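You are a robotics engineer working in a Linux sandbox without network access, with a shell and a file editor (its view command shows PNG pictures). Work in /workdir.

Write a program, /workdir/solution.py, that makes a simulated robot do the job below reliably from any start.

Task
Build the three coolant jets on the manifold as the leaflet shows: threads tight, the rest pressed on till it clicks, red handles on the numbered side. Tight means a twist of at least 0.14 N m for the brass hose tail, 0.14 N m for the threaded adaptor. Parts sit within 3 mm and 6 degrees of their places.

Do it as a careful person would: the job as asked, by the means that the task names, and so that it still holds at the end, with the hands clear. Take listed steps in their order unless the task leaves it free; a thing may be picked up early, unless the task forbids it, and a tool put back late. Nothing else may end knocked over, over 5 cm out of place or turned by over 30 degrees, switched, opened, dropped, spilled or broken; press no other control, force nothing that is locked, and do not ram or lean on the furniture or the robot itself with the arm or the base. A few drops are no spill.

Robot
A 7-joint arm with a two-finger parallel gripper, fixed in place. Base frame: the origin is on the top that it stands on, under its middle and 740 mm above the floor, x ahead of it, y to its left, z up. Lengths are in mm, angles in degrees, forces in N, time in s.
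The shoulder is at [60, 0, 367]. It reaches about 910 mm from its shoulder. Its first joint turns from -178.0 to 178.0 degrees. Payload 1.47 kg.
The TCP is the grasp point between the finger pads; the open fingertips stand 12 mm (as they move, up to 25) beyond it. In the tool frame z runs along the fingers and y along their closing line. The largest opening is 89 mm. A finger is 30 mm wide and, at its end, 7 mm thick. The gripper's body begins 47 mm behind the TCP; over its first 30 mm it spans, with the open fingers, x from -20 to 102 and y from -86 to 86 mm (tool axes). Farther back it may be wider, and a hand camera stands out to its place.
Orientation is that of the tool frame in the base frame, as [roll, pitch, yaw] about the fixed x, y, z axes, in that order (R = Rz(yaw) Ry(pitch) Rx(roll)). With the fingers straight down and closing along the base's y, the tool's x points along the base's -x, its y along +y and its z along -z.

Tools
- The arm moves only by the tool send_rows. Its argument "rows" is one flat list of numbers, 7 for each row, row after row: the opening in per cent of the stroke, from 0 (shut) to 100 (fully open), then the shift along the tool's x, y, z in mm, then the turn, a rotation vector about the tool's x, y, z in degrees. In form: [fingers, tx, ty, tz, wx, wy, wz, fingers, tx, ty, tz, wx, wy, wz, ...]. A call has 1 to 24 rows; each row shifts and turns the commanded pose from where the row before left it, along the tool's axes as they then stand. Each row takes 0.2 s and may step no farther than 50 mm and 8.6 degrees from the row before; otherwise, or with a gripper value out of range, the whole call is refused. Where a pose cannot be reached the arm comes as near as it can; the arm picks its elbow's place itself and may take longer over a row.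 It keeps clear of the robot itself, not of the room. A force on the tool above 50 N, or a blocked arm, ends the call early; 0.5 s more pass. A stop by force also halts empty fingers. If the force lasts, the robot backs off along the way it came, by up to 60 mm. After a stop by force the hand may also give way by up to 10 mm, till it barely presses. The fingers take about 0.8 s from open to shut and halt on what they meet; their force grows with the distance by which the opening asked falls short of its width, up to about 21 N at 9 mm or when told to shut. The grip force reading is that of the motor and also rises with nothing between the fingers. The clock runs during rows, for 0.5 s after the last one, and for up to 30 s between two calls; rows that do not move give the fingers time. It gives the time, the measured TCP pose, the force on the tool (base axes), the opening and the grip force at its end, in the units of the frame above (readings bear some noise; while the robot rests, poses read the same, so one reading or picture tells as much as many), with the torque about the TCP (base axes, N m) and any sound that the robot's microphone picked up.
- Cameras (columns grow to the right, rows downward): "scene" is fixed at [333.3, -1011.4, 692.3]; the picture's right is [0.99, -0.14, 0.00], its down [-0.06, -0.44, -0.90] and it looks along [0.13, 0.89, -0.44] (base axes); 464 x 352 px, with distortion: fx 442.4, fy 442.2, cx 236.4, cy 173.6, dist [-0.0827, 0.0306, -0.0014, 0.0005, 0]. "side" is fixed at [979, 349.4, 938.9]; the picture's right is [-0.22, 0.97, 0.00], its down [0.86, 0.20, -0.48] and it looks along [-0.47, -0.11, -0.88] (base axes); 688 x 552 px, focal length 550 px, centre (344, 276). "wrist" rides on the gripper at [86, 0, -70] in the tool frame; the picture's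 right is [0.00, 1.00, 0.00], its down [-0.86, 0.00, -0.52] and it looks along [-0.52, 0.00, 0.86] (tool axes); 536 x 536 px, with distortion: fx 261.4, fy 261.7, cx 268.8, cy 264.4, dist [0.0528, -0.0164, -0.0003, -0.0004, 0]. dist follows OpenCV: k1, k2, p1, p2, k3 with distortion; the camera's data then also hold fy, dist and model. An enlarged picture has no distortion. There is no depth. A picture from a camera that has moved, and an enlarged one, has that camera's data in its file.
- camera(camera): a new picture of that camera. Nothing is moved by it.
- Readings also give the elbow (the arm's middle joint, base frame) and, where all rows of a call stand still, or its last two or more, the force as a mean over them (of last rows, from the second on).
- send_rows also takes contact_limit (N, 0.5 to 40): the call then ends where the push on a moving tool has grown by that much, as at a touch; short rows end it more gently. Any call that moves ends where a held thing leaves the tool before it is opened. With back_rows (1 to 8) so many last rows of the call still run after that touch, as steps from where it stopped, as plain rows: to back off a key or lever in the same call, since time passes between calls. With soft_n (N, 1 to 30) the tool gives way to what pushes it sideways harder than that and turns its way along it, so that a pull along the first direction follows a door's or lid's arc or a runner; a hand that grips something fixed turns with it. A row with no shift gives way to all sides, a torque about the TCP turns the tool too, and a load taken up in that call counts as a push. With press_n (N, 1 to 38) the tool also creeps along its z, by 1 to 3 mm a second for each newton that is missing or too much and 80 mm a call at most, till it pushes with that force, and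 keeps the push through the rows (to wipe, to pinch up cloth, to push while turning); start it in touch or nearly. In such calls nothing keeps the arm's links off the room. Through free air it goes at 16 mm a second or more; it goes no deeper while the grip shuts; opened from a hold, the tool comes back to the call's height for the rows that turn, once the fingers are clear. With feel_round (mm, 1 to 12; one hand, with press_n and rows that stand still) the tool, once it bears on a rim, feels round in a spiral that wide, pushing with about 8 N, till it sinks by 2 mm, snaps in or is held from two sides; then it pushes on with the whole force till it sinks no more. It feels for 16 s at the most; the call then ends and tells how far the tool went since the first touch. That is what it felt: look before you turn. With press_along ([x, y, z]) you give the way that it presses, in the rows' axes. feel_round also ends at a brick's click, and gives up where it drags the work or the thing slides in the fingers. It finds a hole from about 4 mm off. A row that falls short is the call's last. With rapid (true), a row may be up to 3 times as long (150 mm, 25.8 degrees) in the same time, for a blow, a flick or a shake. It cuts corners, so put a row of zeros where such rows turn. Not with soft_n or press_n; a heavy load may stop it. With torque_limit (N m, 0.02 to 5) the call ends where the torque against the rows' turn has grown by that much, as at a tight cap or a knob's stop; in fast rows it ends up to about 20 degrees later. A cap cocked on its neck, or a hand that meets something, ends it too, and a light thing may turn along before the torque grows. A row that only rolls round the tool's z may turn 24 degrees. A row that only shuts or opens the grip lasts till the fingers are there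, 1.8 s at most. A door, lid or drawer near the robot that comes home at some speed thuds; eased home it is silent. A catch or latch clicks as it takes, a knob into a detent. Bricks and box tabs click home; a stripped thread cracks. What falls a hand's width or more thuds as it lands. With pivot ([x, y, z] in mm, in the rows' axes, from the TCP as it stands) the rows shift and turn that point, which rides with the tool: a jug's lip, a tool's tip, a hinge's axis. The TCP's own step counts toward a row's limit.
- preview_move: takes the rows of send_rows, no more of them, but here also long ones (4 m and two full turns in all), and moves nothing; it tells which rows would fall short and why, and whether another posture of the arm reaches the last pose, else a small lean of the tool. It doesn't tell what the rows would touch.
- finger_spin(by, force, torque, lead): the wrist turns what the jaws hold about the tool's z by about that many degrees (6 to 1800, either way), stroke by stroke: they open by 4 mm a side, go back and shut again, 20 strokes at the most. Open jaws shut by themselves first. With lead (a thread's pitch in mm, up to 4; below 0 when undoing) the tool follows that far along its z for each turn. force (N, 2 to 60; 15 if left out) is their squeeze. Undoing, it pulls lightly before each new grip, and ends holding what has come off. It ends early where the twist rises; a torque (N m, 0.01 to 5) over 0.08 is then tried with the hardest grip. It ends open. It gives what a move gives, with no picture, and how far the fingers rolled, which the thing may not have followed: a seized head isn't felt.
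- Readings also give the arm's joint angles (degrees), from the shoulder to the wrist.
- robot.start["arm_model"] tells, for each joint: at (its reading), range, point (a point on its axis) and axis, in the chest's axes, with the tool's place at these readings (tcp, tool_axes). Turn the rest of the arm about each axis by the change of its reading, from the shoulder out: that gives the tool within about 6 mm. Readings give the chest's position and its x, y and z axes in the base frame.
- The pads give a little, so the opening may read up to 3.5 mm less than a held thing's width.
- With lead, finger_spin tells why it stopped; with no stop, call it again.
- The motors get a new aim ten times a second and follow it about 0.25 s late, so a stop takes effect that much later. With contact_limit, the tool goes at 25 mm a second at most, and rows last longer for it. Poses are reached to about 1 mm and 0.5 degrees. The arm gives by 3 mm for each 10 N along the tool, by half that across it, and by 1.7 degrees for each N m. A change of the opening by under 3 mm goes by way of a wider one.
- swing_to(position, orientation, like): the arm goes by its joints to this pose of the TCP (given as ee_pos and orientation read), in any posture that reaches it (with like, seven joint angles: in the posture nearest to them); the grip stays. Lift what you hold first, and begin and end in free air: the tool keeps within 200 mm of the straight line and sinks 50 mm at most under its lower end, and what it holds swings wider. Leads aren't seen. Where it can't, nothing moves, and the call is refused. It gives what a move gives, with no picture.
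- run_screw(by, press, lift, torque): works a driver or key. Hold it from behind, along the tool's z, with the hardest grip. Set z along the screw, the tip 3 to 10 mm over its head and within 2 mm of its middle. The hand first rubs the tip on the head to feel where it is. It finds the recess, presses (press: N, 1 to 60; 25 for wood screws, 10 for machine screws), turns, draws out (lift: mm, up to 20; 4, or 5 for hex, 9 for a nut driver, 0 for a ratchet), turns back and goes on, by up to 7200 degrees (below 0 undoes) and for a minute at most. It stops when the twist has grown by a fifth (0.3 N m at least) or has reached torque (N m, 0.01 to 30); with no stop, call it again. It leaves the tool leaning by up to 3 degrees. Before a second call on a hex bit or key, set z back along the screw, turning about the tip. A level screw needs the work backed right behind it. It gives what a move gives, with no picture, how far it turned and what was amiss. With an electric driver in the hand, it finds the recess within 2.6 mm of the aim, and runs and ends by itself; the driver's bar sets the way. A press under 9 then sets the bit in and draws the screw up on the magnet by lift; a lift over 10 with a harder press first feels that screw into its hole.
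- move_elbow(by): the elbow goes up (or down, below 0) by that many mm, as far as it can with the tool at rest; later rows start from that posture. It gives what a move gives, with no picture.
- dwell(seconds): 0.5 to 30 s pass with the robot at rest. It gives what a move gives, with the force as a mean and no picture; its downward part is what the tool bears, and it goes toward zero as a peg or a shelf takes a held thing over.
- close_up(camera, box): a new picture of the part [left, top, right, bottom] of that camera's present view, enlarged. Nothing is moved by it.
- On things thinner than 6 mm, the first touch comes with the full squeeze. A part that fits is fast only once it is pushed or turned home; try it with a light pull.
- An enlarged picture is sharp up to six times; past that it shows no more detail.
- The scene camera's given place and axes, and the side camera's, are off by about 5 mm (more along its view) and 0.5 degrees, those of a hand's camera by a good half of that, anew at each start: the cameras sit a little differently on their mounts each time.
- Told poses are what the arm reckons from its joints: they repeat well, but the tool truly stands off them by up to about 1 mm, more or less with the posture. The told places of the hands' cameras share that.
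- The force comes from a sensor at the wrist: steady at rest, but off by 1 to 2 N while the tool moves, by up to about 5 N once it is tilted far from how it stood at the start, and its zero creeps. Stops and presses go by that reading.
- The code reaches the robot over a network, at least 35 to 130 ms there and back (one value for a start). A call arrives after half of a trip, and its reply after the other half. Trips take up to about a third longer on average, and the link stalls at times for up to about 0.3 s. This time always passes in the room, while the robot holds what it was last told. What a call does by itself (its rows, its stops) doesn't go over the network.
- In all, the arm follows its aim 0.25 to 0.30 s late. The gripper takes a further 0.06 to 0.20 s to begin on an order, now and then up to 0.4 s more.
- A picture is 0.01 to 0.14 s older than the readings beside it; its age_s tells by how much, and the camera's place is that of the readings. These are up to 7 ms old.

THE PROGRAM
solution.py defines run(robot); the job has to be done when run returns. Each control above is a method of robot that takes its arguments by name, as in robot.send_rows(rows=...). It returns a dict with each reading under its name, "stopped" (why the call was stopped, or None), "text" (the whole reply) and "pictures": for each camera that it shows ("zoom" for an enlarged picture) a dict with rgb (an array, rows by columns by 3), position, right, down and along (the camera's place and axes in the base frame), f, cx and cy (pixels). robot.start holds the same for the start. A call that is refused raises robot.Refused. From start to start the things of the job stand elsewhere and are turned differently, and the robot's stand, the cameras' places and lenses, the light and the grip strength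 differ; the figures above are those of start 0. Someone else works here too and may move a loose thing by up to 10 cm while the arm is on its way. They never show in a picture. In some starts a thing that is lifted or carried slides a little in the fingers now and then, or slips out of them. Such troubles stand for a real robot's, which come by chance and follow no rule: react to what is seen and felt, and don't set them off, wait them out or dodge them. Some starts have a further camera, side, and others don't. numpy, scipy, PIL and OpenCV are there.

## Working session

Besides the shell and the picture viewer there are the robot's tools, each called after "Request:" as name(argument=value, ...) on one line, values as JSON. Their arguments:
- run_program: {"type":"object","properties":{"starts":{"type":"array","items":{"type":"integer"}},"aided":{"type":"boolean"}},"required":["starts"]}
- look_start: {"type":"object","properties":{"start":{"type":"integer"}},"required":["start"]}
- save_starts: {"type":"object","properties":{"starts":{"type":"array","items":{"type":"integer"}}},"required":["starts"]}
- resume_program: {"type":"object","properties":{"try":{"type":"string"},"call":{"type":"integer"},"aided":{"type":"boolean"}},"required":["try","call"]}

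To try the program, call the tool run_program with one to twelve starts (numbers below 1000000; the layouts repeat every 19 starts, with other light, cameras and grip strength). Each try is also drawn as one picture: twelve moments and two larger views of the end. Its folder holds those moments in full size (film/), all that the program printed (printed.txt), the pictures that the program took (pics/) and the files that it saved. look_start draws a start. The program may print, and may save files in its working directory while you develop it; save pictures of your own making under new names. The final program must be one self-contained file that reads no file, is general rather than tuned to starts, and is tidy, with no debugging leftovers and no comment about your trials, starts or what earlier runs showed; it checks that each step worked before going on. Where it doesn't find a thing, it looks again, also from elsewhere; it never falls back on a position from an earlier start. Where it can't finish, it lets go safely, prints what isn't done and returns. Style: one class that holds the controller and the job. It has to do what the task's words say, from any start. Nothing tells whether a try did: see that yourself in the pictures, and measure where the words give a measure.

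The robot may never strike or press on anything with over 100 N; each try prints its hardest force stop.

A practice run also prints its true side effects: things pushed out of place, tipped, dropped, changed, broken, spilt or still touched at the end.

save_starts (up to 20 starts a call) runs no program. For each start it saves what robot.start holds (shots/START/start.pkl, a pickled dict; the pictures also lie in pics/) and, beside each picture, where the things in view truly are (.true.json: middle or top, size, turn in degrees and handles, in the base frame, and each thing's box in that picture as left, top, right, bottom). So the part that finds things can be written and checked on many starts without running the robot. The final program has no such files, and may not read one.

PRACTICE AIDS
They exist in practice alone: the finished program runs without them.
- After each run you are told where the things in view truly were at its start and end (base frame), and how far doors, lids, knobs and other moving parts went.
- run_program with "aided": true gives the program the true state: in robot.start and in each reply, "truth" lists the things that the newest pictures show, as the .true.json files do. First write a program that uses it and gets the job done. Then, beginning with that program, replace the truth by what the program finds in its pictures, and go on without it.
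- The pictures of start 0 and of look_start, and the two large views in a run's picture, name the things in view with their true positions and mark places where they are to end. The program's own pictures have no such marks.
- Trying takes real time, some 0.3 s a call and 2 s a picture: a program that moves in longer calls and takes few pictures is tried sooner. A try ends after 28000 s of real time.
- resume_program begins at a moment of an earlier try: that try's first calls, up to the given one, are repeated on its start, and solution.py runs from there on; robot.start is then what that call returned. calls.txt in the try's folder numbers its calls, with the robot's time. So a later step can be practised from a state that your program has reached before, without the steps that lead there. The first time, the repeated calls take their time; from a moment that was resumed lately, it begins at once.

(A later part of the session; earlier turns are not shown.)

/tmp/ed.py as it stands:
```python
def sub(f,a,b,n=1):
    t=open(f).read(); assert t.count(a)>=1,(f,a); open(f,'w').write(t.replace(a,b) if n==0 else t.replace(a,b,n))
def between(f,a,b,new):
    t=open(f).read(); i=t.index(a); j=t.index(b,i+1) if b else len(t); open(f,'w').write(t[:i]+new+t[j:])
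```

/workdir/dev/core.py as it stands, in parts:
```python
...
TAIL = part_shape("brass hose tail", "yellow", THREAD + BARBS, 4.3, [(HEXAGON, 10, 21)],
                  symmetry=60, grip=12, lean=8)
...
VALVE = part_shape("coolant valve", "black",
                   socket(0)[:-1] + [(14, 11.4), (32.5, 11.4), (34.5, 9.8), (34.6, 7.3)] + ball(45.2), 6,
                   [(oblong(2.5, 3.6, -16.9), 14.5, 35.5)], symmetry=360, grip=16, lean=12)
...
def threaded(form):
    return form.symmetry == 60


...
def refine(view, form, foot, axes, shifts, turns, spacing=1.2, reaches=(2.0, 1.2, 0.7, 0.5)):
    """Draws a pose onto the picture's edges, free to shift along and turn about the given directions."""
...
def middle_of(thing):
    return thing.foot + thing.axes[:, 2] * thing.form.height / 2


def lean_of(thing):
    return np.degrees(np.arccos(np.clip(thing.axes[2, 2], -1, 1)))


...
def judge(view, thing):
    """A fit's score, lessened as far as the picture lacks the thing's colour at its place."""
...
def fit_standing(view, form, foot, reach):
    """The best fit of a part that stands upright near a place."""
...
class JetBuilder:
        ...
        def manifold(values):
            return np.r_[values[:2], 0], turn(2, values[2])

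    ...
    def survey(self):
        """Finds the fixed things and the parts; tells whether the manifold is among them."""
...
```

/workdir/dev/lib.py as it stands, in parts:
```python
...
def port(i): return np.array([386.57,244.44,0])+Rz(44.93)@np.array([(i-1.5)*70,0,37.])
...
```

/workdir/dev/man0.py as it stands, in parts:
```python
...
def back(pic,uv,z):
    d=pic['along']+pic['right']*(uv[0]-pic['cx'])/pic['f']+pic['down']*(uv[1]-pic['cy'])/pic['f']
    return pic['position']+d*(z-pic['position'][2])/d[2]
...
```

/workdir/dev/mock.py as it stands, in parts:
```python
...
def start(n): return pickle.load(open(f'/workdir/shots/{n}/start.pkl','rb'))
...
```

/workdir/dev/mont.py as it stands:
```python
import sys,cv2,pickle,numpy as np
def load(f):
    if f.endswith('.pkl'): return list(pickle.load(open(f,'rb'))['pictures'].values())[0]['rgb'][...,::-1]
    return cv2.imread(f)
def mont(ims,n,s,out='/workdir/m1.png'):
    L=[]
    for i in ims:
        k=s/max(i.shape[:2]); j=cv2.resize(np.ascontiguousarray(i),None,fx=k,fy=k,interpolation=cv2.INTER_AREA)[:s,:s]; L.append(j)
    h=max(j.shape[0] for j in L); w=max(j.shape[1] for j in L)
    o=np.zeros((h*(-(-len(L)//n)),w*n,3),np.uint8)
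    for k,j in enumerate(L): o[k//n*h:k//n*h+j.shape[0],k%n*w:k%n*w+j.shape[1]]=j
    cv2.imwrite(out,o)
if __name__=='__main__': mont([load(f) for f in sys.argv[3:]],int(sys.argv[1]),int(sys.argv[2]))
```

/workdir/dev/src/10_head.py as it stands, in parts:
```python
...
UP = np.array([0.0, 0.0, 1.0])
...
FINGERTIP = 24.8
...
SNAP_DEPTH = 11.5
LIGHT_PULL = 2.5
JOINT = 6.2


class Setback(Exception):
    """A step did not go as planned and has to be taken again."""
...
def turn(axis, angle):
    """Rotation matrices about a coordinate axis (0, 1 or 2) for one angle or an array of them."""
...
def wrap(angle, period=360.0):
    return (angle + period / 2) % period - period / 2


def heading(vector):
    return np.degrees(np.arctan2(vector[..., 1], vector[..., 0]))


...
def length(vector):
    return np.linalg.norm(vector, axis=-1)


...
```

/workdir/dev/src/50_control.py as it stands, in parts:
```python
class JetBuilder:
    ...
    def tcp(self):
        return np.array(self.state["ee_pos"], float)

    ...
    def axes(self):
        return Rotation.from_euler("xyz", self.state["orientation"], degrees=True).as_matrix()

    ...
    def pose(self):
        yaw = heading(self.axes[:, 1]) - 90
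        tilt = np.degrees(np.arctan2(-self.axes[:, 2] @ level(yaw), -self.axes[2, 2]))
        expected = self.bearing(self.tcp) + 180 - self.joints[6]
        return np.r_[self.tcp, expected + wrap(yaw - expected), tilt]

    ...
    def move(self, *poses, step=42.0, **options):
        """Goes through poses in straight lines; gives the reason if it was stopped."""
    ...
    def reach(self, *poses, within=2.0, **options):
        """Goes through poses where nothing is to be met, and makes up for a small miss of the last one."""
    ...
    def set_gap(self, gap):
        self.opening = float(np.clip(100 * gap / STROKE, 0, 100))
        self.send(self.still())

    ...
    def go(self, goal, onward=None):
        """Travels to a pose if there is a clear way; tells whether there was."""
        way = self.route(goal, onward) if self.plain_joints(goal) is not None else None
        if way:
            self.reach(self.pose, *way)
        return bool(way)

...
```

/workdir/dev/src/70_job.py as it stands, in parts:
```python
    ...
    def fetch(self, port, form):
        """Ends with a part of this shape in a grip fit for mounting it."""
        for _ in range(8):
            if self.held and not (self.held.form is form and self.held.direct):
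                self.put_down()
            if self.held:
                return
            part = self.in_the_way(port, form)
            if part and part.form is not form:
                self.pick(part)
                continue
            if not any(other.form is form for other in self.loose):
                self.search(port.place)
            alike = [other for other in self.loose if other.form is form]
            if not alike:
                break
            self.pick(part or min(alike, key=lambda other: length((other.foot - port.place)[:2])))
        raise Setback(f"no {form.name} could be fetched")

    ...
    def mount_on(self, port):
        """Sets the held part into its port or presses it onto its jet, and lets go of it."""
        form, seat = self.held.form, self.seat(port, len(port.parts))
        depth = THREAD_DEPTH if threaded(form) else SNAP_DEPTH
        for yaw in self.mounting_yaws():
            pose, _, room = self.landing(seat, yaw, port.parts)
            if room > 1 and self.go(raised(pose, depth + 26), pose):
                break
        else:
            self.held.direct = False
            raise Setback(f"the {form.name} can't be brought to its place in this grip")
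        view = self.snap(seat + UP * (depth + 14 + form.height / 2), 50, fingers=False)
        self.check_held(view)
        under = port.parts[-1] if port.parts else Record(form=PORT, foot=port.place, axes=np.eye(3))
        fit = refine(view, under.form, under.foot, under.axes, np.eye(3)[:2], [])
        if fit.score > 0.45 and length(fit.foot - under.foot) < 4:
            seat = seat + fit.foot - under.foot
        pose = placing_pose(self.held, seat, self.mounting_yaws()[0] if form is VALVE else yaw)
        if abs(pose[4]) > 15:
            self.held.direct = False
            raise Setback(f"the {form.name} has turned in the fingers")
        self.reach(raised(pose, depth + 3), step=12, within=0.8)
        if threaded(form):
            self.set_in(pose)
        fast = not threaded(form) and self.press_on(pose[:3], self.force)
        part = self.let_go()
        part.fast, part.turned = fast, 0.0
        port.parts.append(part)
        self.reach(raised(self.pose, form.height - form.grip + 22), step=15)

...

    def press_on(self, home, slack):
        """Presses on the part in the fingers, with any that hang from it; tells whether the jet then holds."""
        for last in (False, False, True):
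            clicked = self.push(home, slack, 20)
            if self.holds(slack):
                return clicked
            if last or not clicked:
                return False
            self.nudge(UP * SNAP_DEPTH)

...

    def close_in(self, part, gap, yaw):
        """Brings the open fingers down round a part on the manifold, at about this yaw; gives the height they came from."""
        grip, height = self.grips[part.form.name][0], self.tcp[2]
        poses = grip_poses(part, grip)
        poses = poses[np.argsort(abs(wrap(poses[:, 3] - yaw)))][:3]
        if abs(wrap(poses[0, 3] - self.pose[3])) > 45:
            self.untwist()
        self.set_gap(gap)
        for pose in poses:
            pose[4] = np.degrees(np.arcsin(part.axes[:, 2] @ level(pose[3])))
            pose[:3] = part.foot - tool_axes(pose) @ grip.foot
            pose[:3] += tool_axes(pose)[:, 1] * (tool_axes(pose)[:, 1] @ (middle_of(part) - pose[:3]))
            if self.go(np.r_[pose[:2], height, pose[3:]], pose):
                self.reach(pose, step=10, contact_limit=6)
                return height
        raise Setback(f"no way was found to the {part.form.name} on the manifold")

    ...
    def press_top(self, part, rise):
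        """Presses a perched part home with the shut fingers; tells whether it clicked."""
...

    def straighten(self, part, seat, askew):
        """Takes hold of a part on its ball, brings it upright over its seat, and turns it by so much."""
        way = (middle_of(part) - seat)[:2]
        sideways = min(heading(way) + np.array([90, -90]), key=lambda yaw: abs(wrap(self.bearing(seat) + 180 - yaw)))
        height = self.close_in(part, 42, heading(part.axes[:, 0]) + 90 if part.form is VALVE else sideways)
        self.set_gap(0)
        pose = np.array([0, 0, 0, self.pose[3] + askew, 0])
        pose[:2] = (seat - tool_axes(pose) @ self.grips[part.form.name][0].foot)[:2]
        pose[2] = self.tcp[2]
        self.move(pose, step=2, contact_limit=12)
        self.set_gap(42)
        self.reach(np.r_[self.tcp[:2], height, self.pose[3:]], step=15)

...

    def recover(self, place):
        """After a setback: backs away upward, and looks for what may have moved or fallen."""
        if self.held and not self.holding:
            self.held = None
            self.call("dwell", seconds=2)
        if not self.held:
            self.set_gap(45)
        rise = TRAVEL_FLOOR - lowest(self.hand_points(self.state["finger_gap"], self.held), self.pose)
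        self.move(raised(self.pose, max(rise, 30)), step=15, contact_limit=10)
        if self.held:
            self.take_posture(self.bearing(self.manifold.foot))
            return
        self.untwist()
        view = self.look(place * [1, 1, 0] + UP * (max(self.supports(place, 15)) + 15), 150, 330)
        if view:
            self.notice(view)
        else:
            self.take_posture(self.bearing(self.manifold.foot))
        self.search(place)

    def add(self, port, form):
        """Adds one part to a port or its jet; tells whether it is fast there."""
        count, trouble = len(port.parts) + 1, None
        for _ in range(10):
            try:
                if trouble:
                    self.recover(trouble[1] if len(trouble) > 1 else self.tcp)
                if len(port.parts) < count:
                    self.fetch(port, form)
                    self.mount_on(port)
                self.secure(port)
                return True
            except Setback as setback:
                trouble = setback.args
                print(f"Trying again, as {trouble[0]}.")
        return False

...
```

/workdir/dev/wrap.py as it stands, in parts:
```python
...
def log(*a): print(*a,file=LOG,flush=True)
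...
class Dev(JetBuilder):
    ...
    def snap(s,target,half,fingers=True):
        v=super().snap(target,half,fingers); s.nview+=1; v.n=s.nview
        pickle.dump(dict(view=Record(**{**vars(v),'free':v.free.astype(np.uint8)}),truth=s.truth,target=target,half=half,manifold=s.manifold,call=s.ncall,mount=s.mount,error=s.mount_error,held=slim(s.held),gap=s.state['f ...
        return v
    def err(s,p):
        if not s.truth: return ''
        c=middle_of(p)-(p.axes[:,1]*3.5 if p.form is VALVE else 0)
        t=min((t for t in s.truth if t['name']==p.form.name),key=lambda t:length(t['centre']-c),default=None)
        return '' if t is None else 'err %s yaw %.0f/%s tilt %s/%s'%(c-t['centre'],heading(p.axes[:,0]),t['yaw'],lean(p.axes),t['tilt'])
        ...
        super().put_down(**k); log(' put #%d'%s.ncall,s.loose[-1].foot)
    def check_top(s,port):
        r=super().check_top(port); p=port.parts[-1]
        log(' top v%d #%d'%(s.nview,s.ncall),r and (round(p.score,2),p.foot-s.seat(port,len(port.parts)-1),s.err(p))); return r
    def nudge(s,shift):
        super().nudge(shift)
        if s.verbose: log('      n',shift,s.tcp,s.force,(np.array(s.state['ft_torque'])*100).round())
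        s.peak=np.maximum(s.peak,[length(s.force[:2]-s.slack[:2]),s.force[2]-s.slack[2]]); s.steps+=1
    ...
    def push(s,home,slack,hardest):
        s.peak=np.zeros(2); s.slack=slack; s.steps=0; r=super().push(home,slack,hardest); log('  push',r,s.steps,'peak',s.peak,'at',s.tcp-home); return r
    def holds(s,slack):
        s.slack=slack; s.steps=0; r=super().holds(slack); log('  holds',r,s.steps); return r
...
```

```bash
cd /workdir/dev; python3 - <<'E'
import sys; sys.path.insert(0,'/tmp')
from ed import *
J='src/70_job.py'; C='src/50_control.py'; H='src/10_head.py'
between(J,'    def press_on(self','    def close_in','''    def press_on(self, home):
        """Presses the held part on; tells whether it clicked, and then stands a light pull."""
        slack = self.force
        return self.push(home, slack, 20) and self.holds(slack)

    def hover_above(self, part, turned):
        """Brings the open hand right over a part on the manifold, turned by about so much."""
        place = part.foot + UP * (part.form.height + CLEARANCE + FINGERTIP)
        if turned or length(self.tcp - place) > 15:
            yaws = self.pose[3] + turned + np.array([0, -140, 40, -40, 100, -100, 180])
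            if not any(self.go(np.r_[place, yaw, 0]) for yaw in yaws):
                raise Setback(f"no way was found to the {part.form.name} on the manifold")

    def check_top(self, part, seat):
        """Measures the pose of the part that went on last, if need be from a second side; tells whether it is there."""
        turns = [UP] if threaded(part.form) else np.eye(3)[:2 + bool(part.form.symmetry)]
        for turned in (0, 70):
            self.hover_above(part, turned)
            view = self.snap(middle_of(part), 40)
            fits = []
            for rise in (0, 4, 8, 11):
                fit = fit_standing(view, part.form, seat + UP * rise, 3)
                for _ in range(2):
                    fit = refine(view, part.form, fit.foot, fit.axes, np.eye(3), turns)
                fits.append(fit)
            fit = max(fits, key=lambda fit: fit.score)
            if judge(view, fit) > 0.45:
                joint = fit.foot + fit.axes[:, 2] * JOINT
                ray = joint - view.eye
                part.foot = fit.foot - ray * ((joint - seat)[:2] @ ray[:2]) / (ray[:2] @ ray[:2])
                part.axes = fit.axes
                return True
        return False

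''')
sub(J,'self.press_on(pose[:3], self.force)','self.press_on(pose[:3])')
sub(J,'form.height - form.grip + 22','form.height - form.grip + CLEARANCE')
sub(H,'LIGHT_PULL = 2.5\n','LIGHT_PULL = 2.5\nCLEARANCE = 22.0\n')
between(J,'    def straighten','    def recover','''    def twist(self, valve, askew):
        """Turns a valve on its ball by so much."""
        height = self.close_in(valve, 42, heading(valve.axes[:, 0]) + 90)
        self.set_gap(0)
        self.move(self.pose + [0, 0, 0, askew, 0], step=2)
        self.set_gap(42)
        self.reach(np.r_[self.tcp[:2], height, self.pose[3], 0], step=15)

    def secure(self, port):
        """Checks the part that went on last, and works on it till it is fast and rightly turned; tells whether it is."""
        part, seat = port.parts[-1], self.seat(port, len(port.parts) - 1)
        for attempt in range(6):
            if self.pops:
                part.fast, self.pops = False, 0
            if not self.check_top(part, seat):
                if not part.fast:
                    port.parts.pop()
                    raise Setback(f"the {part.form.name} did not stay in its place", port.place)
                part.foot = seat
            rise = part.foot[2] - seat[2]
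            askew = wrap(heading(self.manifold.axes[:, 0]) - heading(part.axes[:, 0])) * (part.form is VALVE)
            if threaded(part.form) and not (part.fast and rise < 2):
                part.fast = self.tighten(part)
            elif not part.fast:
                part.fast = self.press_top(part, rise)
            elif abs(askew) > (3.5 if attempt < 3 else 6):
                self.twist(part, askew)
            else:
                upright = lean_of(part) < 7
                part.foot, part.axes = seat, turn(2, heading(part.axes[:, 0]))
                return upright
        return False

''')
sub(J,'''                if len(port.parts) < count:
                    self.fetch(port, form)
                    self.mount_on(port)
                self.secure(port)
                return True
''','''                if len(port.parts) < count:
                    if not self.fetch(port, form):
                        return False
                    self.mount_on(port)
                return self.secure(port)
''')
sub(J,'''"""Ends with a part of this shape in a grip fit for mounting it."""''','''"""Ends with a part of this shape in a grip fit for mounting it; tells whether there was one."""''')
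sub(J,'''            if self.held:
                return
            part = self.in_the_way''','''            if self.held:
                return True
            part = self.in_the_way''')
sub(J,'''            if not alike:
                break
''','''            if not alike:
                return False
''')
sub(J,'''raise Setback(f"no {form.name} could be fetched")''','''raise Setback(f"no {form.name} could be taken in a grip fit for mounting")''')
between('wrap.py','    def check_top','    def nudge','''    def check_top(s,p,seat):
        r=super().check_top(p,seat)
        log(' top v%d #%d'%(s.nview,s.ncall),r and (p.foot-seat,s.err(p))); return r
    def tighten(s,part):
        t=s.state['time']; r=super().tighten(part); log('  tighten',r,part.turned,s.state['ft_torque'],'%.0fs'%(s.state['time']-t)); return r
''')
E
sh build.sh; grep -n "score" src/70_job.py | head -20; cat mock.py | head -90
```

```text
88:        if best.score < 0.6 or length(best.foot - told.foot) > 2:
94:                    shift, score = match(view, contour(view, held.form, foot, axes), 0.5 * scale, 12 * scale)
95:                    guesses.append((score, foot + view.axes[:, :2] @ shift / scale, axes))
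98:                best = fit if fit.score > best.score + 0.03 else best
102:        if best.score > 0.35:
104:        return best.score
235:        if fit.score > 0.45 and length(fit.foot - under.foot) < 4:
311:            fit = max(fits, key=lambda fit: fit.score)
from t_b import *
import json,core,os
np.set_printoptions(precision=1,suppress=True,linewidth=200)
def layout(n):
    T={}
    for f in glob.glob(f'/workdir/shots/{n}/pics/*.true.json'):
        j=json.load(open(f)); j=j if isinstance(j,list) else j.get('things',j)
        for t in j: T[(t['name'],tuple(t['centre']))]=t
    return list(T.values())
def start(n): return pickle.load(open(f'/workdir/shots/{n}/start.pkl','rb'))
if not os.path.exists('mans.pkl'):
    M={}
    for n in range(19):
        st=start(n); bars=sorted([b for p in st['pictures'].values() for b in green_bars(make_view(p),np.array([60,0,367.]))],key=lambda b:-b[0])
        _,mid,yaw=bars[0]; yaw=round(yaw/45)*45.
        if (level(yaw)@(mid-[60,0,0])<0)!=(n==13): yaw+=180
        M[n]=(mid,wrap(yaw))
    for r in glob.glob('/workdir/runs/011_*'):
        m=pickle.load(open(r+'/fix.pkl','rb'))[0]; M[int(r.split('start')[1])%19]=(m.foot,heading(m.axes[:,0]))
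    pickle.dump(M,open('mans.pkl','wb'))
MANS=pickle.load(open('mans.pkl','rb'))
class Robot:
    class Refused(Exception): pass
    def __init__(s,n): s.start=start(n)
class Mock(JetBuilder):
    """planning only: moves are perfect, pictures tell the truth"""
    def __init__(s,n):
        super().__init__(Robot(n)); s.state=dict(s.state); s.notes=[]
        foot,yaw=MANS[n]; ax=turn(2,yaw); s.manifold=Record(form=MANIFOLD,foot=foot,axes=ax); s.strip=Record(form=STRIP,foot=foot-ax[:,1]*98.8,axes=ax)
        lf=Record(foot=foot+ax@[10,200,0],axes=ax@turn(0,60))
        s.fixtures=solids_of(s.manifold)+solids_of(s.strip)+[solid(lf.foot+lf.axes@[0,150,-70],(215,156,72),lf.axes)]
        along=(s.shoulder-foot)@ax[:,0]
        s.bounds=[solid(foot+ax@[0,600,0],(2000,200,2000),ax)]+[solid(foot+ax[:,0]*side*(max(590,side*along+250)+200),(200,2000,2000),ax) for side in (1,-1)]
        s.ports=[Record(place=foot+ax@[x,0,z],parts=[]) for x,z,_ in MANIFOLD.rings]
        for t,j in zip(true_things(layout(n)),layout(n)):
            if t.axes is None: t.axes=turn(2,44.5)@turn(1,97); t.foot=t.c-t.axes[:,2]*23.3
            s.loose.append(t)
        s.leaflet=lf; lf.form=LEAFLET; s.bench=s.footprint()
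        s.take_posture(s.bearing(foot))
    def put(s,pose,joints):
        s.state.update({'ee_pos':pose[:3].copy(),'orientation':Rotation.from_matrix(tool_axes(pose)).as_euler('xyz',degrees=True),'joint angles':joints})
    def reckon(s,*a): pass
    def take_posture(s,b):
        s.notes.append('POSTURE')
        pose=np.r_[(s.shoulder+400*level(b))[:2],400,b+180,10]; s.put(pose,s.plain_joints(pose))
    def move(s,*poses,step=45,**k):
        poses=np.array([s.pose,*poses])
        poses[1:,3]-=360*round((poses[1,3]-poses[0,3])/360)
        d=in_steps(poses,25,7); tr=follow(s.model,s.joints,d,12)
        if tr is None: return 'IK'
        s.put(d[-1],tr[0][-1])
    def set_gap(s,gap):
        s.state['finger_gap']=gap if gap else s.last.grip.width
    def approach(s,part):
        s.last=super().approach(part); return s.last
    def pick(s,part):
        t=time.time(); super().pick(part); g=s.last
        if not s.held.direct or time.time()-t>2: s.notes.append('%s r%.0f gt%d t%d %.0fs'%(part.form.name[-7:],s.radius(part.foot),g.grip.tilt,g.pose[4],time.time()-t))
    def allowed(s,p): return True
    def snap(s,*a,**k): return Record(tcp=s.tcp,tool=s.axes)
    def notice(s,v): pass
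    def check_held(s,v): return 1
    def search(s,n): pass
    def set_in(s,p): s.reach(p)
    def press_on(s,p): s.reach(p)
    def secure(s,port): port.parts[-1].foot=s.seat(port,len(port.parts)-1)
    def call(s,*a,**k): return {}
    def recover(s,p): pass
def play(n):
    s=Mock(n); s.notes=[]; t=time.time()
    core.refine=lambda v,f,foot,axes,*a,**k: Record(score=0)
    core.print=lambda m: s.notes.append(m)
    ok=all(s.add(s.ports[k],form) for form,ks in STEPS for k in ks)
    out=[]; [out.append(x) for x in s.notes if x not in out]
    print(n,'OK' if ok else 'FAIL','%.0fs'%(time.time()-t),out,flush=True); return s
if __name__=='__main__':
    for n in (map(int,sys.argv[1:]) if sys.argv[1:] else range(19)): play(n)
```

```bash
cd /workdir/dev; sed -i 's/def press_on(s,p): s.reach(p)/def press_on(s,p): s.reach(np.r_[p,s.pose[3:]]); return True/; s/def secure(s,port): port.parts\[-1\].foot=s.seat(port,len(port.parts)-1)/def secure(s,port): port.parts[-1].foot=s.seat(port,len(port.parts)-1); s.hover_above(port.parts[-1],0); return True/' mock.py; timeout 200 python3 mock.py 1 13 18; python3 -m pyflakes core.py 2>&1 | head; cp core.py ../solution.py
```

```text
1 OK 3s ['POSTURE', 'adaptor r724 gt12 t12 0s', 't valve r202 gt-12 t-12 0s', 'Trying again, as the hand was stopped: IK.', "Trying again, as the coolant valve can't be brought to its place in this grip.", ' nozzle r731 gt12 t12 0s']
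13 OK 6s ['adaptor r226 gt12 t12 0s', 'POSTURE', 't valve r771 gt24 t24 1s', 'e piece r223 gt-12 t-12 1s', 'e piece r123 gt-34 t-34 1s', ' nozzle r177 gt-24 t-24 1s', ' nozzle r103 gt-24 t-24 0s']
18 OK 7s ['adaptor r830 gt34 t34 0s', 't valve r182 gt-24 t-24 1s', 'POSTURE', 't valve r206 gt-12 t-12 0s', 'e piece r141 gt-24 t-24 1s', 'e piece r812 gt34 t34 1s']
python3.13: No module named pyflakes
```

Request:
run_program(starts=[96])

```text
start 96: the program ran to its end; ended at 1235 s after 743 calls; force stops 0; side effects: none; picture: runs/026_start96/film.png
truly, at the start (base frame, mm): brass hose tail middle [337.0, -35.0, 23.0], turned 7.0 degrees; threaded adaptor middle [604.0, 75.0, 18.0], turned 88.0 degrees; threaded adaptor middle [341.0, 76.0, 24.0], turned 0.0 degrees; threaded adaptor middle [706.0, 326.0, 18.0], turned -155.0 degrees; coolant valve middle [371.0, 260.0, 25.0], turned -90.0 degrees; coolant valve middle [261.0, 33.0, 25.0], turned 167.0 degrees; coolant valve middle [228.0, -179.0, 25.0], turned -124.0 degrees; long grey hose piece middle [382.0, 25.0, 26.0], turned -51.0 degrees; long grey hose piece middle [390.0, -58.0, 26.0], turned -69.0 degrees; long grey hose piece middle [439.0, -20.0, 26.0], turned -83.0 degrees; short green hose piece middle [653.0, 282.0, 16.0], turned 22.0 degrees; short green hose piece middle [411.0, 215.0, 16.0], turned 166.0 degrees; short green hose piece middle [492.0, 381.0, 16.0], turned 18.0 degrees; yellow nozzle middle [632.0, 205.0, 19.0], turned -168.0 degrees; yellow nozzle middle [755.0, 228.0, 19.0], turned 12.0 degrees; yellow nozzle middle [556.0, 450.0, 19.0], turned 88.0 degrees
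truly, at the end (base frame, mm): brass hose tail middle [382.0, 99.0, 49.0], turned 60.0 degrees; threaded adaptor middle [481.0, 198.0, 44.0], turned 177.0 degrees; threaded adaptor middle [431.0, 149.0, 44.0], turned 0.0 degrees; threaded adaptor middle [530.0, 248.0, 44.0], turned -119.0 degrees; coolant valve middle [434.0, 146.0, 76.0], turned 45.0 degrees; coolant valve middle [484.0, 195.0, 76.0], turned 45.0 degrees; coolant valve middle [533.0, 245.0, 76.0], turned 46.0 degrees; long grey hose piece middle [431.0, 149.0, 116.0], turned -66.0 degrees; long grey hose piece middle [530.0, 248.0, 116.0], turned -99.0 degrees; long grey hose piece middle [481.0, 198.0, 116.0], turned -112.0 degrees; short green hose piece middle [530.0, 248.0, 147.0], turned -38.0 degrees; short green hose piece middle [431.0, 149.0, 147.0], turned 167.0 degrees; short green hose piece middle [481.0, 198.0, 147.0], turned -57.0 degrees; yellow nozzle middle [431.0, 149.0, 171.0], turned 116.0 degrees; yellow nozzle middle [530.0, 247.0, 171.0], turned -42.0 degrees; yellow nozzle middle [481.0, 198.0, 171.0], turned 13.0 degrees
Trying again, as the brass hose tail did not stay in its place.
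Trying again, as a threaded adaptor is no longer where it was.
Trying again, as the coolant valve can't be brought to its place in this grip.
Trying again, as the place chosen for a part is not free.
The three jets are built.
```

```bash
cd /workdir; ls runs/026_start96; head -c 1500 runs/026_start96/calls.txt; grep -ci pop runs/026_start96/calls.txt; cat runs/026_start96/printed.txt; ls runs/026_start96/pics | head -50 | tr '\n' ' '
```

```text
calls.txt
film
film.png
pics
printed.txt
solution.py
1 6.0 s swing_to
2 6.1 s preview_move
3 7.7 s send_rows
4 7.7 s close_up
5 8.9 s preview_move
6 12.3 s send_rows
7 12.4 s close_up
8 12.5 s preview_move
9 14.7 s send_rows
10 14.7 s close_up
11 14.8 s preview_move
12 20.1 s send_rows
13 22.1 s send_rows
14 22.2 s close_up
15 22.2 s preview_move
16 24.4 s send_rows
17 24.5 s close_up
18 25.3 s preview_move
19 30.6 s send_rows
20 32.6 s send_rows
21 32.9 s close_up
22 34.2 s preview_move
23 37.8 s send_rows
24 37.9 s close_up
25 42.6 s preview_move
26 46.2 s send_rows
27 46.2 s close_up
28 54.2 s preview_move
29 58.0 s send_rows
30 58.1 s close_up
31 62.8 s preview_move
32 68.2 s send_rows
33 69.8 s send_rows
34 69.9 s close_up
35 78.3 s preview_move
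36 83.7 s send_rows
37 84.7 s send_rows
38 84.7 s close_up
39 91.7 s preview_move
40 94.4 s send_rows
41 94.5 s close_up
42 106.5 s preview_move
43 108.1 s send_rows
44 108.1 s close_up
45 118.3 s send_rows
46 118.4 s preview_move
47 121.0 s send_rows
48 121.0 s close_up
49 124.0 s preview_move
50 125.3 s send_rows
51 128.8 s send_rows
52 130.1 s send_rows
53 131.9 s send_rows
54 131.9 s preview_move
55 137.0 s send_rows
56 137.0 s close_up
57 138.9 s send_rows
58 140.8 s send_rows
59 142.1 s send_rows
60 143.9 s send_rows
61 143.9 s close_up
62 144.2 s preview_move
63 147.6 s send_rows
64 147.7 s close_up
65 148.9 s send_rows
66 151.1 s send_rows
67 151.2 s preview_move
68 155.4 s send_rows
69 155.5 s close_up
70 161.9 s preview_move
71 164.5 s send_rows
72 164.5 s close_up
73 1730
Trying again, as the brass hose tail did not stay in its place.
Trying again, as a threaded adaptor is no longer where it was.
Trying again, as the coolant valve can't be brought to its place in this grip.
Trying again, as the place chosen for a part is not free.
The three jets are built.
000_scene.json 000_scene.png 000_side.json 000_side.png 000_wrist.json 000_wrist.png 005_zoom.json 005_zoom.png 009_zoom.json 009_zoom.png 012_zoom.json 012_zoom.png 017_zoom.json 017_zoom.png 020_zoom.json 020_zoom.png 026_zoom.json 026_zoom.png 030_zoom.json 030_zoom.png 034_zoom.json 034_zoom.png 038_zoom.json 038_zoom.png 044_zoom.json 044_zoom.png 050_zoom.json 050_zoom.png 054_zoom.json 054_zoom.png 058_zoom.json 058_zoom.png 063_zoom.json 063_zoom.png 073_zoom.json 073_zoom.png 079_zoom.json 079_zoom.png 082_zoom.json 082_zoom.png 088_zoom.json 088_zoom.png 092_zoom.json 092_zoom.png 097_zoom.json 097_zoom.png 107_zoom.json 107_zoom.png 119_zoom.json 119_zoom.png 
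```

View /workdir/runs/026_start96/film.png

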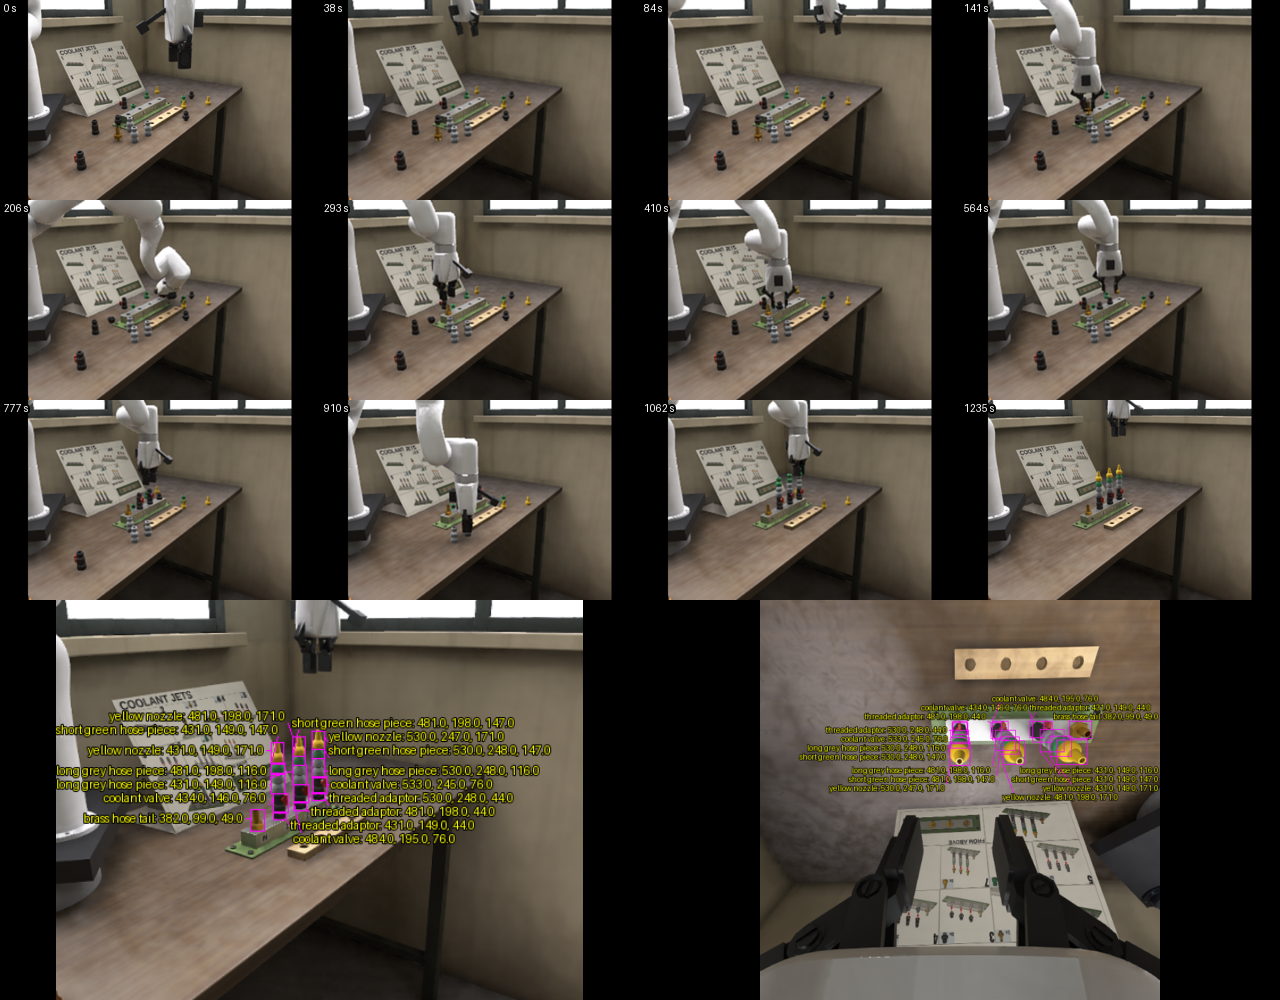

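```bash
cd /workdir; sed -n 45,80p runs/026_start96/calls.txt | tr '\n' ';'; python3 - <<'E'
import sys; sys.path.insert(0,'dev')
from mont import mont
import cv2
ims=[cv2.imread('runs/026_start96/pics/%03d_zoom.png'%n) for n in (54,58,63,73,79,82,88,92)]
mont(ims,4,400)
E
```

```text
45 118.3 s send_rows;46 118.4 s preview_move;47 121.0 s send_rows;48 121.0 s close_up;49 124.0 s preview_move;50 125.3 s send_rows;51 128.8 s send_rows;52 130.1 s send_rows;53 131.9 s send_rows;54 131.9 s preview_move;55 137.0 s send_rows;56 137.0 s close_up;57 138.9 s send_rows;58 140.8 s send_rows;59 142.1 s send_rows;60 143.9 s send_rows;61 143.9 s close_up;62 144.2 s preview_move;63 147.6 s send_rows;64 147.7 s close_up;65 148.9 s send_rows;66 151.1 s send_rows;67 151.2 s preview_move;68 155.4 s send_rows;69 155.5 s close_up;70 161.9 s preview_move;71 164.5 s send_rows;72 164.5 s close_up;73 173.3 s swing_to;74 173.4 s preview_move;75 176.8 s send_rows;76 176.9 s close_up;77 182.6 s preview_move;78 184.0 s send_rows;79 187.3 s send_rows;80 188.4 s send_rows;
```

View /workdir/m1.png

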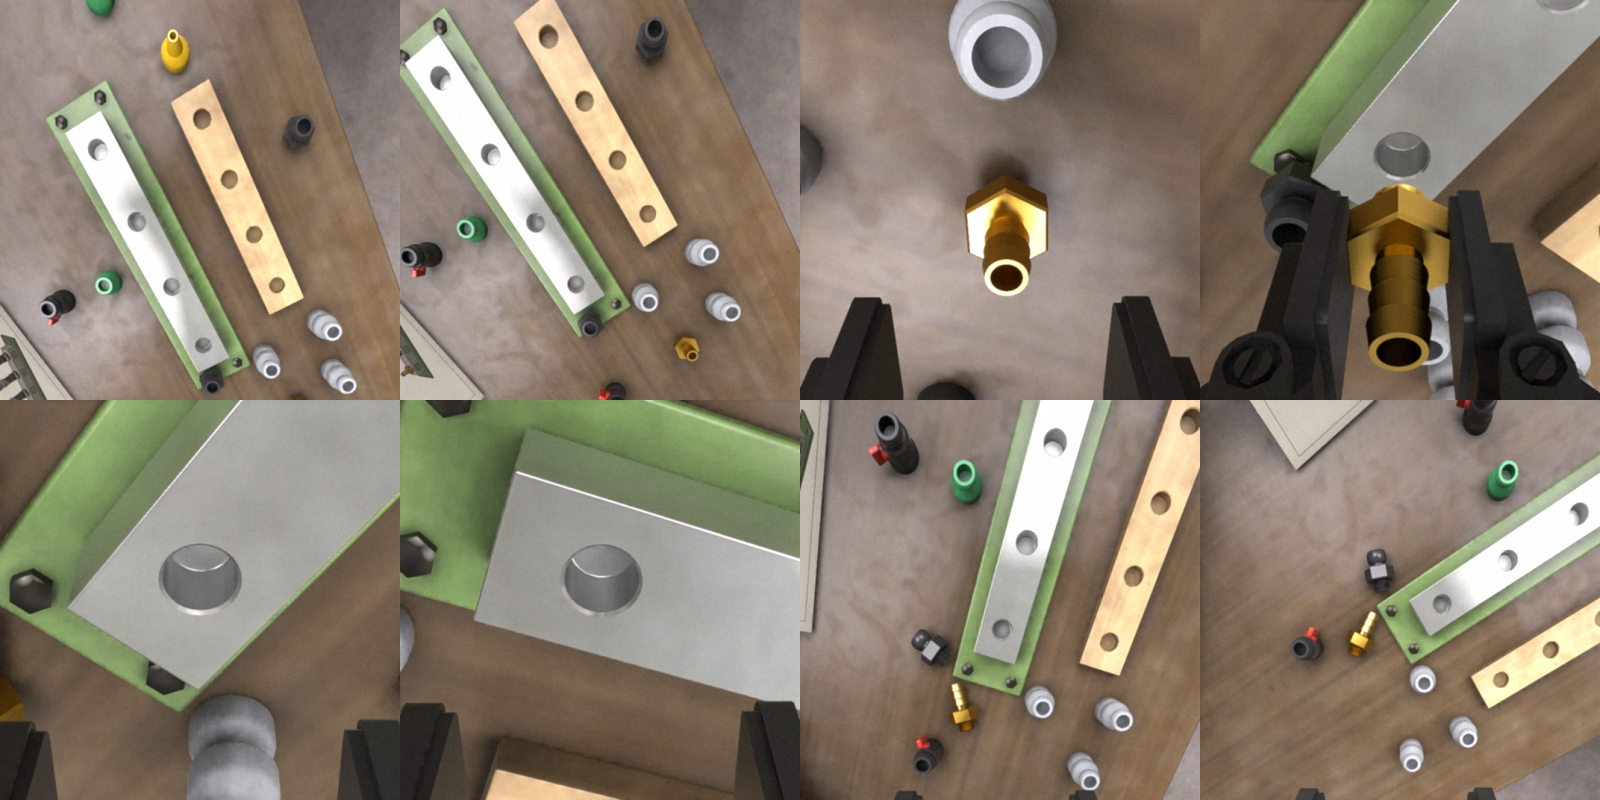

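```bash
cd /workdir; ls runs/026_start96/film; cat > solution.py <<'E'
import sys
sys.path.insert(0,'/workdir/dev')
from wrap import *
def run(robot):
    log(robot.start['text'])
    for c in ('wrist',): robot.camera(camera=c)
    robot.close_up(camera='wrist',box=[150,100,390,340])
    robot.close_up(camera='scene',box=[170,170,260,260])
    r=robot.close_up(camera='side',box=[250,180,370,300]); log([t for t in r.get('truth',[]) if t['name'] in('brass hose tail','threaded adaptor')])
    r=robot.send_rows(rows=[46,0,0,0,0,0,0]); log(r['text']); log([t for t in r.get('truth',[]) if t['name'] in('brass hose tail','threaded adaptor')])
    robot.close_up(camera='wrist',box=[150,100,390,340])
    robot.close_up(camera='scene',box=[170,170,260,260])
E
```

```text
00_0s.png
01_38s.png
02_84s.png
03_141s.png
04_206s.png
05_293s.png
06_410s.png
07_564s.png
08_777s.png
09_910s.png
10_1062s.png
11_1235s.png
```

Request:
resume_program(try="026_start96", call=58, aided=true)

```text
start 96: the program ran to its end; ended at 142 s after 7 calls; force stops 0; side effects: none; picture: runs/027_start96/film.png
truly, at the start (base frame, mm): brass hose tail middle [337.0, -35.0, 23.0], turned 7.0 degrees; threaded adaptor middle [604.0, 75.0, 18.0], turned 88.0 degrees; threaded adaptor middle [341.0, 76.0, 24.0], turned 0.0 degrees; threaded adaptor middle [706.0, 326.0, 18.0], turned -155.0 degrees; coolant valve middle [371.0, 260.0, 25.0], turned -90.0 degrees; coolant valve middle [261.0, 33.0, 25.0], turned 167.0 degrees; coolant valve middle [228.0, -179.0, 25.0], turned -124.0 degrees; long grey hose piece middle [382.0, 25.0, 26.0], turned -51.0 degrees; long grey hose piece middle [390.0, -58.0, 26.0], turned -69.0 degrees; long grey hose piece middle [439.0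, -20.0, 26.0], turned -83.0 degrees; short green hose piece middle [653.0, 282.0, 16.0], turned 22.0 degrees; short green hose piece middle [411.0, 215.0, 16.0], turned 166.0 degrees; short green hose piece middle [492.0, 381.0, 16.0], turned 18.0 degrees; yellow nozzle middle [632.0, 205.0, 19.0], turned -168.0 degrees; yellow nozzle middle [755.0, 228.0, 19.0], turned 12.0 degrees; yellow nozzle middle [556.0, 450.0, 19.0], turned 88.0 degrees
truly, at the end (base frame, mm): brass hose tail middle [328.0, 49.0, 13.0], turned -38.0 degrees; threaded adaptor middle [604.0, 75.0, 18.0], turned 88.0 degrees; threaded adaptor middle [339.0, 83.0, 24.0], turned -18.0 degrees; threaded adaptor middle [706.0, 326.0, 18.0], turned -155.0 degrees; coolant valve middle [371.0, 260.0, 25.0], turned -90.0 degrees; coolant valve middle [261.0, 33.0, 25.0], turned 167.0 degrees; coolant valve middle [228.0, -179.0, 25.0], turned -124.0 degrees; long grey hose piece middle [382.0, 25.0, 26.0], turned -51.0 degrees; long grey hose piece middle [390.0, -58.0, 26.0], turned -69.0 degrees; long grey hose piece middle [439.0, -20.0, 26.0], turned -83.0 degrees; short green hose piece middle [653.0, 282.0, 16.0], turned 22.0 degrees; short green hose piece middle [411.0, 215.0, 16.0], turned 166.0 degrees; short green hose piece middle [492.0, 381.0, 16.0], turned 18.0 degrees; yellow nozzle middle [632.0, 205.0, 19.0], turned -168.0 degrees; yellow nozzle middle [755.0, 228.0, 19.0], turned 12.0 degrees; yellow nozzle middle [556.0, 450.0, 19.0], turned 88.0 degrees
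```

```bash
cd /workdir; cut -c1-900 runs/027_start96/log.txt; ls runs/027_start96/pics | tail -14;  python3 - <<'E'
import sys,glob; sys.path.insert(0,'dev')
from mont import mont
import cv2
ims=[cv2.resize(cv2.imread(f),(480,480)) for f in sorted(glob.glob('runs/027_start96/pics/*_zoom.png'))[-5:]]
mont(ims,3,480)
E
```

```text
time: 140.8
ee_pos: [382.9, 106.2, 73.6]
orientation: [179.8, 4.6, 83.9]
ft_force: [0.5, -0.1, 0.3]
ft_torque: [0.04, 0.09, -0.01]
finger_gap: 24.7
gripper_force: 22.3
joint angles: [40.8, 14.6, -19.0, 153.5, 2.1, 14.7, -63.6]
elbow: [163.0, 66.9, 638.0]
joints allow a turn about the tool's z of: [290.0, -160.0]
chest position: [-0.1, -0.1, 367.0]
chest axes: [[1.0, 0.0, 0.0], [0.0, 1.0, 0.0], [0.0, 0.0, 1.0]]
stopped in row 7: the force on the tool changed by as much as was asked; the commanded pose now lies on the row's line, as far along as the tool got
[{'name': 'brass hose tail', 'centre': [383.0, 105.0, 60.0], 'size': [25.0, 29.0, 46.0], 'yaw': 114.0, 'tilt': 5, 'foot_top_z': [35.0, 85.0]}, {'name': 'threaded adaptor', 'centre': [604.0, 75.0, 18.0], 'size': [25.0, 29.0, 36.0], 'yaw': 88.0, 'tilt': 0, 'foot_top_z': [0.0, 37.0]}, {'name': 'threaded adaptor', 'centre': [341.0, 76.0, 24.0], 'size': [25.0, 29.0, 36.0], 'yaw': 0.0, 'tilt': 0, 'foot_top_z': [6.0, 43.0]}, {'name': 'threaded adaptor', 'centre': [706.0, 326.0, 18.0], 'size': [25.0, 29.0, 36.0], 'yaw': -155.0, 'tilt': 0, 'foot_top_z': [0.0, 37.0]}]
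time: 142.1
ee_pos: [382.9, 106.2, 73.6]
orientation: [179.8, 4.6, 83.9]
ft_force: [0.5, -0.3, -0.1]
mean force: [0.48, -0.26, 0.03]
ft_torque: [0.05, 0.07, -0.01]
finger_gap: 40.7
gripper_force: 0.0
joint angles: [40.8, 14.6, -19.0, 153.5, 2.1, 14.7, -63.6]
elbow: [163.0, 66.9, 638.0]
joints allow a turn about the tool's z of: [290.0, -160.0]
chest position: [-0.1, -0.1, 367.0]
chest axes: [[1.0, 0.0, 0.0], [0.0, 1.0, 0.0], [0.0, 0.0, 1.0]]
[{'name': 'brass hose tail', 'centre': [329.0, 48.0, 13.0], 'size': [25.0, 29.0, 46.0], 'yaw': -39.0, 'tilt': 92, 'foot_top_z': [-7.0, 33.0]}, {'name': 'threaded adaptor', 'centre': [604.0, 75.0, 18.0], 'size': [25.0, 29.0, 36.0], 'yaw': 88.0, 'tilt': 0, 'foot_top_z': [0.0, 37.0]}, {'name': 'threaded adaptor', 'centre': [340.0, 82.0, 25.0], 'size': [25.0, 29.0, 36.0], 'yaw': -12.0, 'tilt': 4, 'foot_top_z': [5.0, 44.0]}, {'name': 'threaded adaptor', 'centre': [706.0, 326.0, 18.0], 'size': [25.0, 29.0, 36.0], 'yaw': -155.0, 'tilt': 0, 'foot_top_z': [0.0, 37.0]}]
078_wrist.json
078_wrist.png
079_zoom.json
079_zoom.png
080_zoom.json
080_zoom.png
081_zoom.json
081_zoom.png
083_zoom.json
083_zoom.png
084_zoom.json
084_zoom.png
```

View /workdir/m1.png

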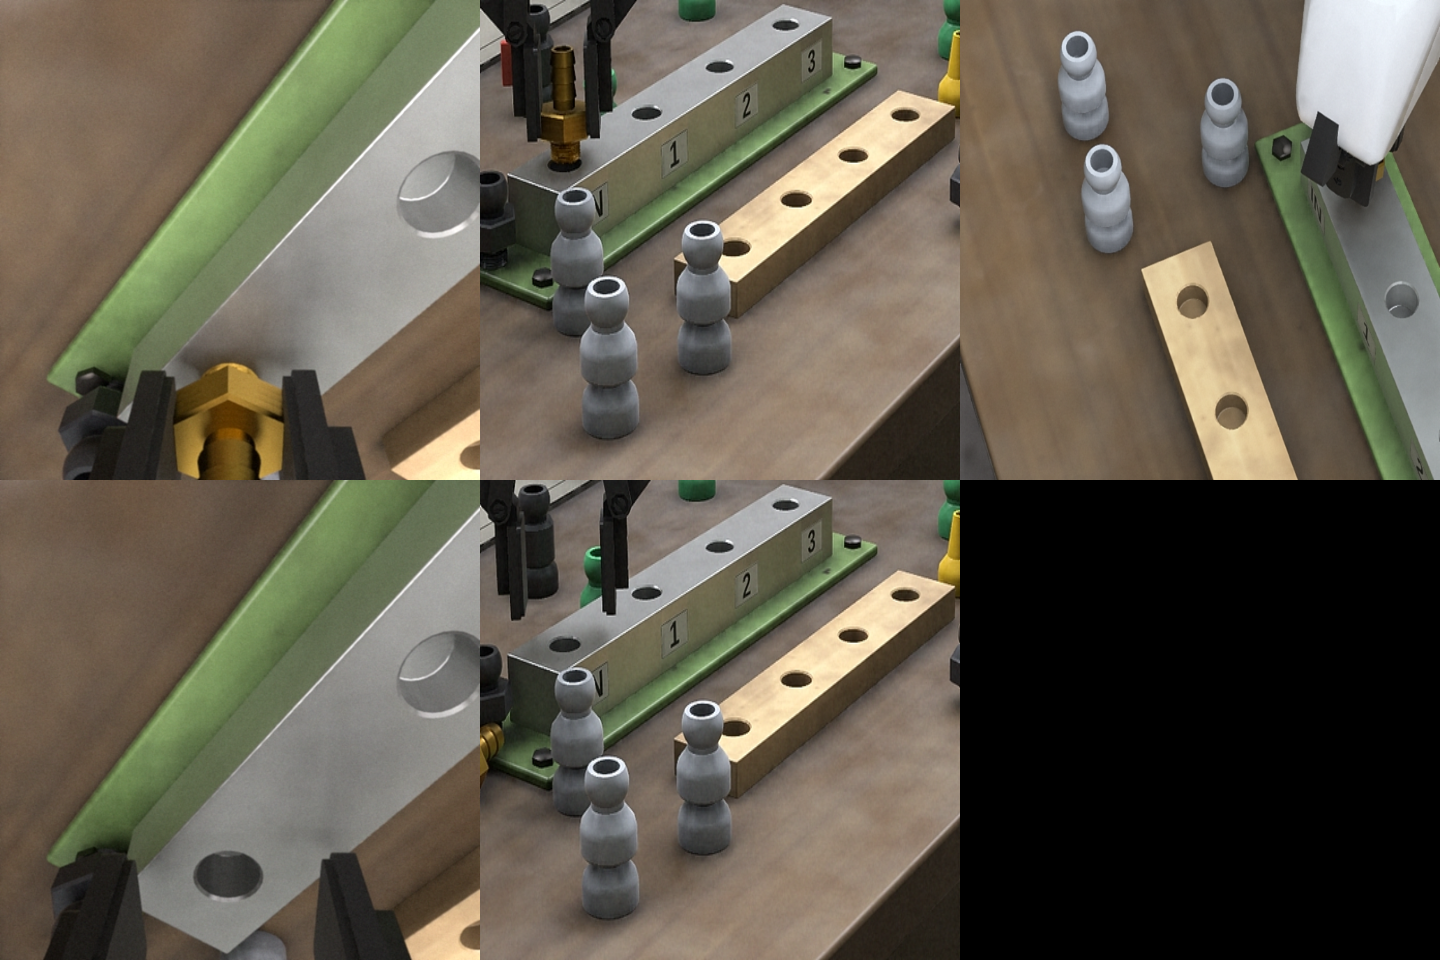

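```bash
cd /workdir; cat > solution.py <<'E'
import sys
sys.path.insert(0,'/workdir/dev')
from wrap import *
def run(robot):
    s=Dev(robot); s.survey(); s.fetch(s.ports[0],TAIL); s.mount_on(s.ports[0])
E
```

```text
(no output)
```

Request:
run_program(starts=[96], aided=true)

```text
start 96: the program ran to its end; ended at 142 s after 61 calls; force stops 0; side effects: none; picture: runs/028_start96/film.png
truly, at the start (base frame, mm): brass hose tail middle [337.0, -35.0, 23.0], turned 7.0 degrees; threaded adaptor middle [604.0, 75.0, 18.0], turned 88.0 degrees; threaded adaptor middle [341.0, 76.0, 24.0], turned 0.0 degrees; threaded adaptor middle [706.0, 326.0, 18.0], turned -155.0 degrees; coolant valve middle [371.0, 260.0, 25.0], turned -90.0 degrees; coolant valve middle [261.0, 33.0, 25.0], turned 167.0 degrees; coolant valve middle [228.0, -179.0, 25.0], turned -124.0 degrees; long grey hose piece middle [382.0, 25.0, 26.0], turned -51.0 degrees; long grey hose piece middle [390.0, -58.0, 26.0], turned -69.0 degrees; long grey hose piece middle [439.0, -20.0, 26.0], turned -83.0 degrees; short green hose piece middle [653.0, 282.0, 16.0], turned 22.0 degrees; short green hose piece middle [411.0, 215.0, 16.0], turned 166.0 degrees; short green hose piece middle [492.0, 381.0, 16.0], turned 18.0 degrees; yellow nozzle middle [632.0, 205.0, 19.0], turned -168.0 degrees; yellow nozzle middle [755.0, 228.0, 19.0], turned 12.0 degrees; yellow nozzle middle [556.0, 450.0, 19.0], turned 88.0 degrees
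truly, at the end (base frame, mm): brass hose tail middle [382.0, 99.0, 53.0], turned 113.0 degrees; threaded adaptor middle [604.0, 75.0, 18.0], turned 88.0 degrees; threaded adaptor middle [341.0, 76.0, 24.0], turned 0.0 degrees; threaded adaptor middle [706.0, 326.0, 18.0], turned -155.0 degrees; coolant valve middle [371.0, 260.0, 25.0], turned -90.0 degrees; coolant valve middle [261.0, 33.0, 25.0], turned 167.0 degrees; coolant valve middle [228.0, -179.0, 25.0], turned -124.0 degrees; long grey hose piece middle [382.0, 25.0, 26.0], turned -51.0 degrees; long grey hose piece middle [390.0, -58.0, 26.0], turned -69.0 degrees; long grey hose piece middle [439.0, -20.0, 26.0], turned -83.0 degrees; short green hose piece middle [653.0, 282.0, 16.0], turned 22.0 degrees; short green hose piece middle [411.0, 215.0, 16.0], turned 166.0 degrees; short green hose piece middle [492.0, 381.0, 16.0], turned 18.0 degrees; yellow nozzle middle [632.0, 205.0, 19.0], turned -168.0 degrees; yellow nozzle middle [755.0, 228.0, 19.0], turned 12.0 degrees; yellow nozzle middle [556.0, 450.0, 19.0], turned 88.0 degrees
```

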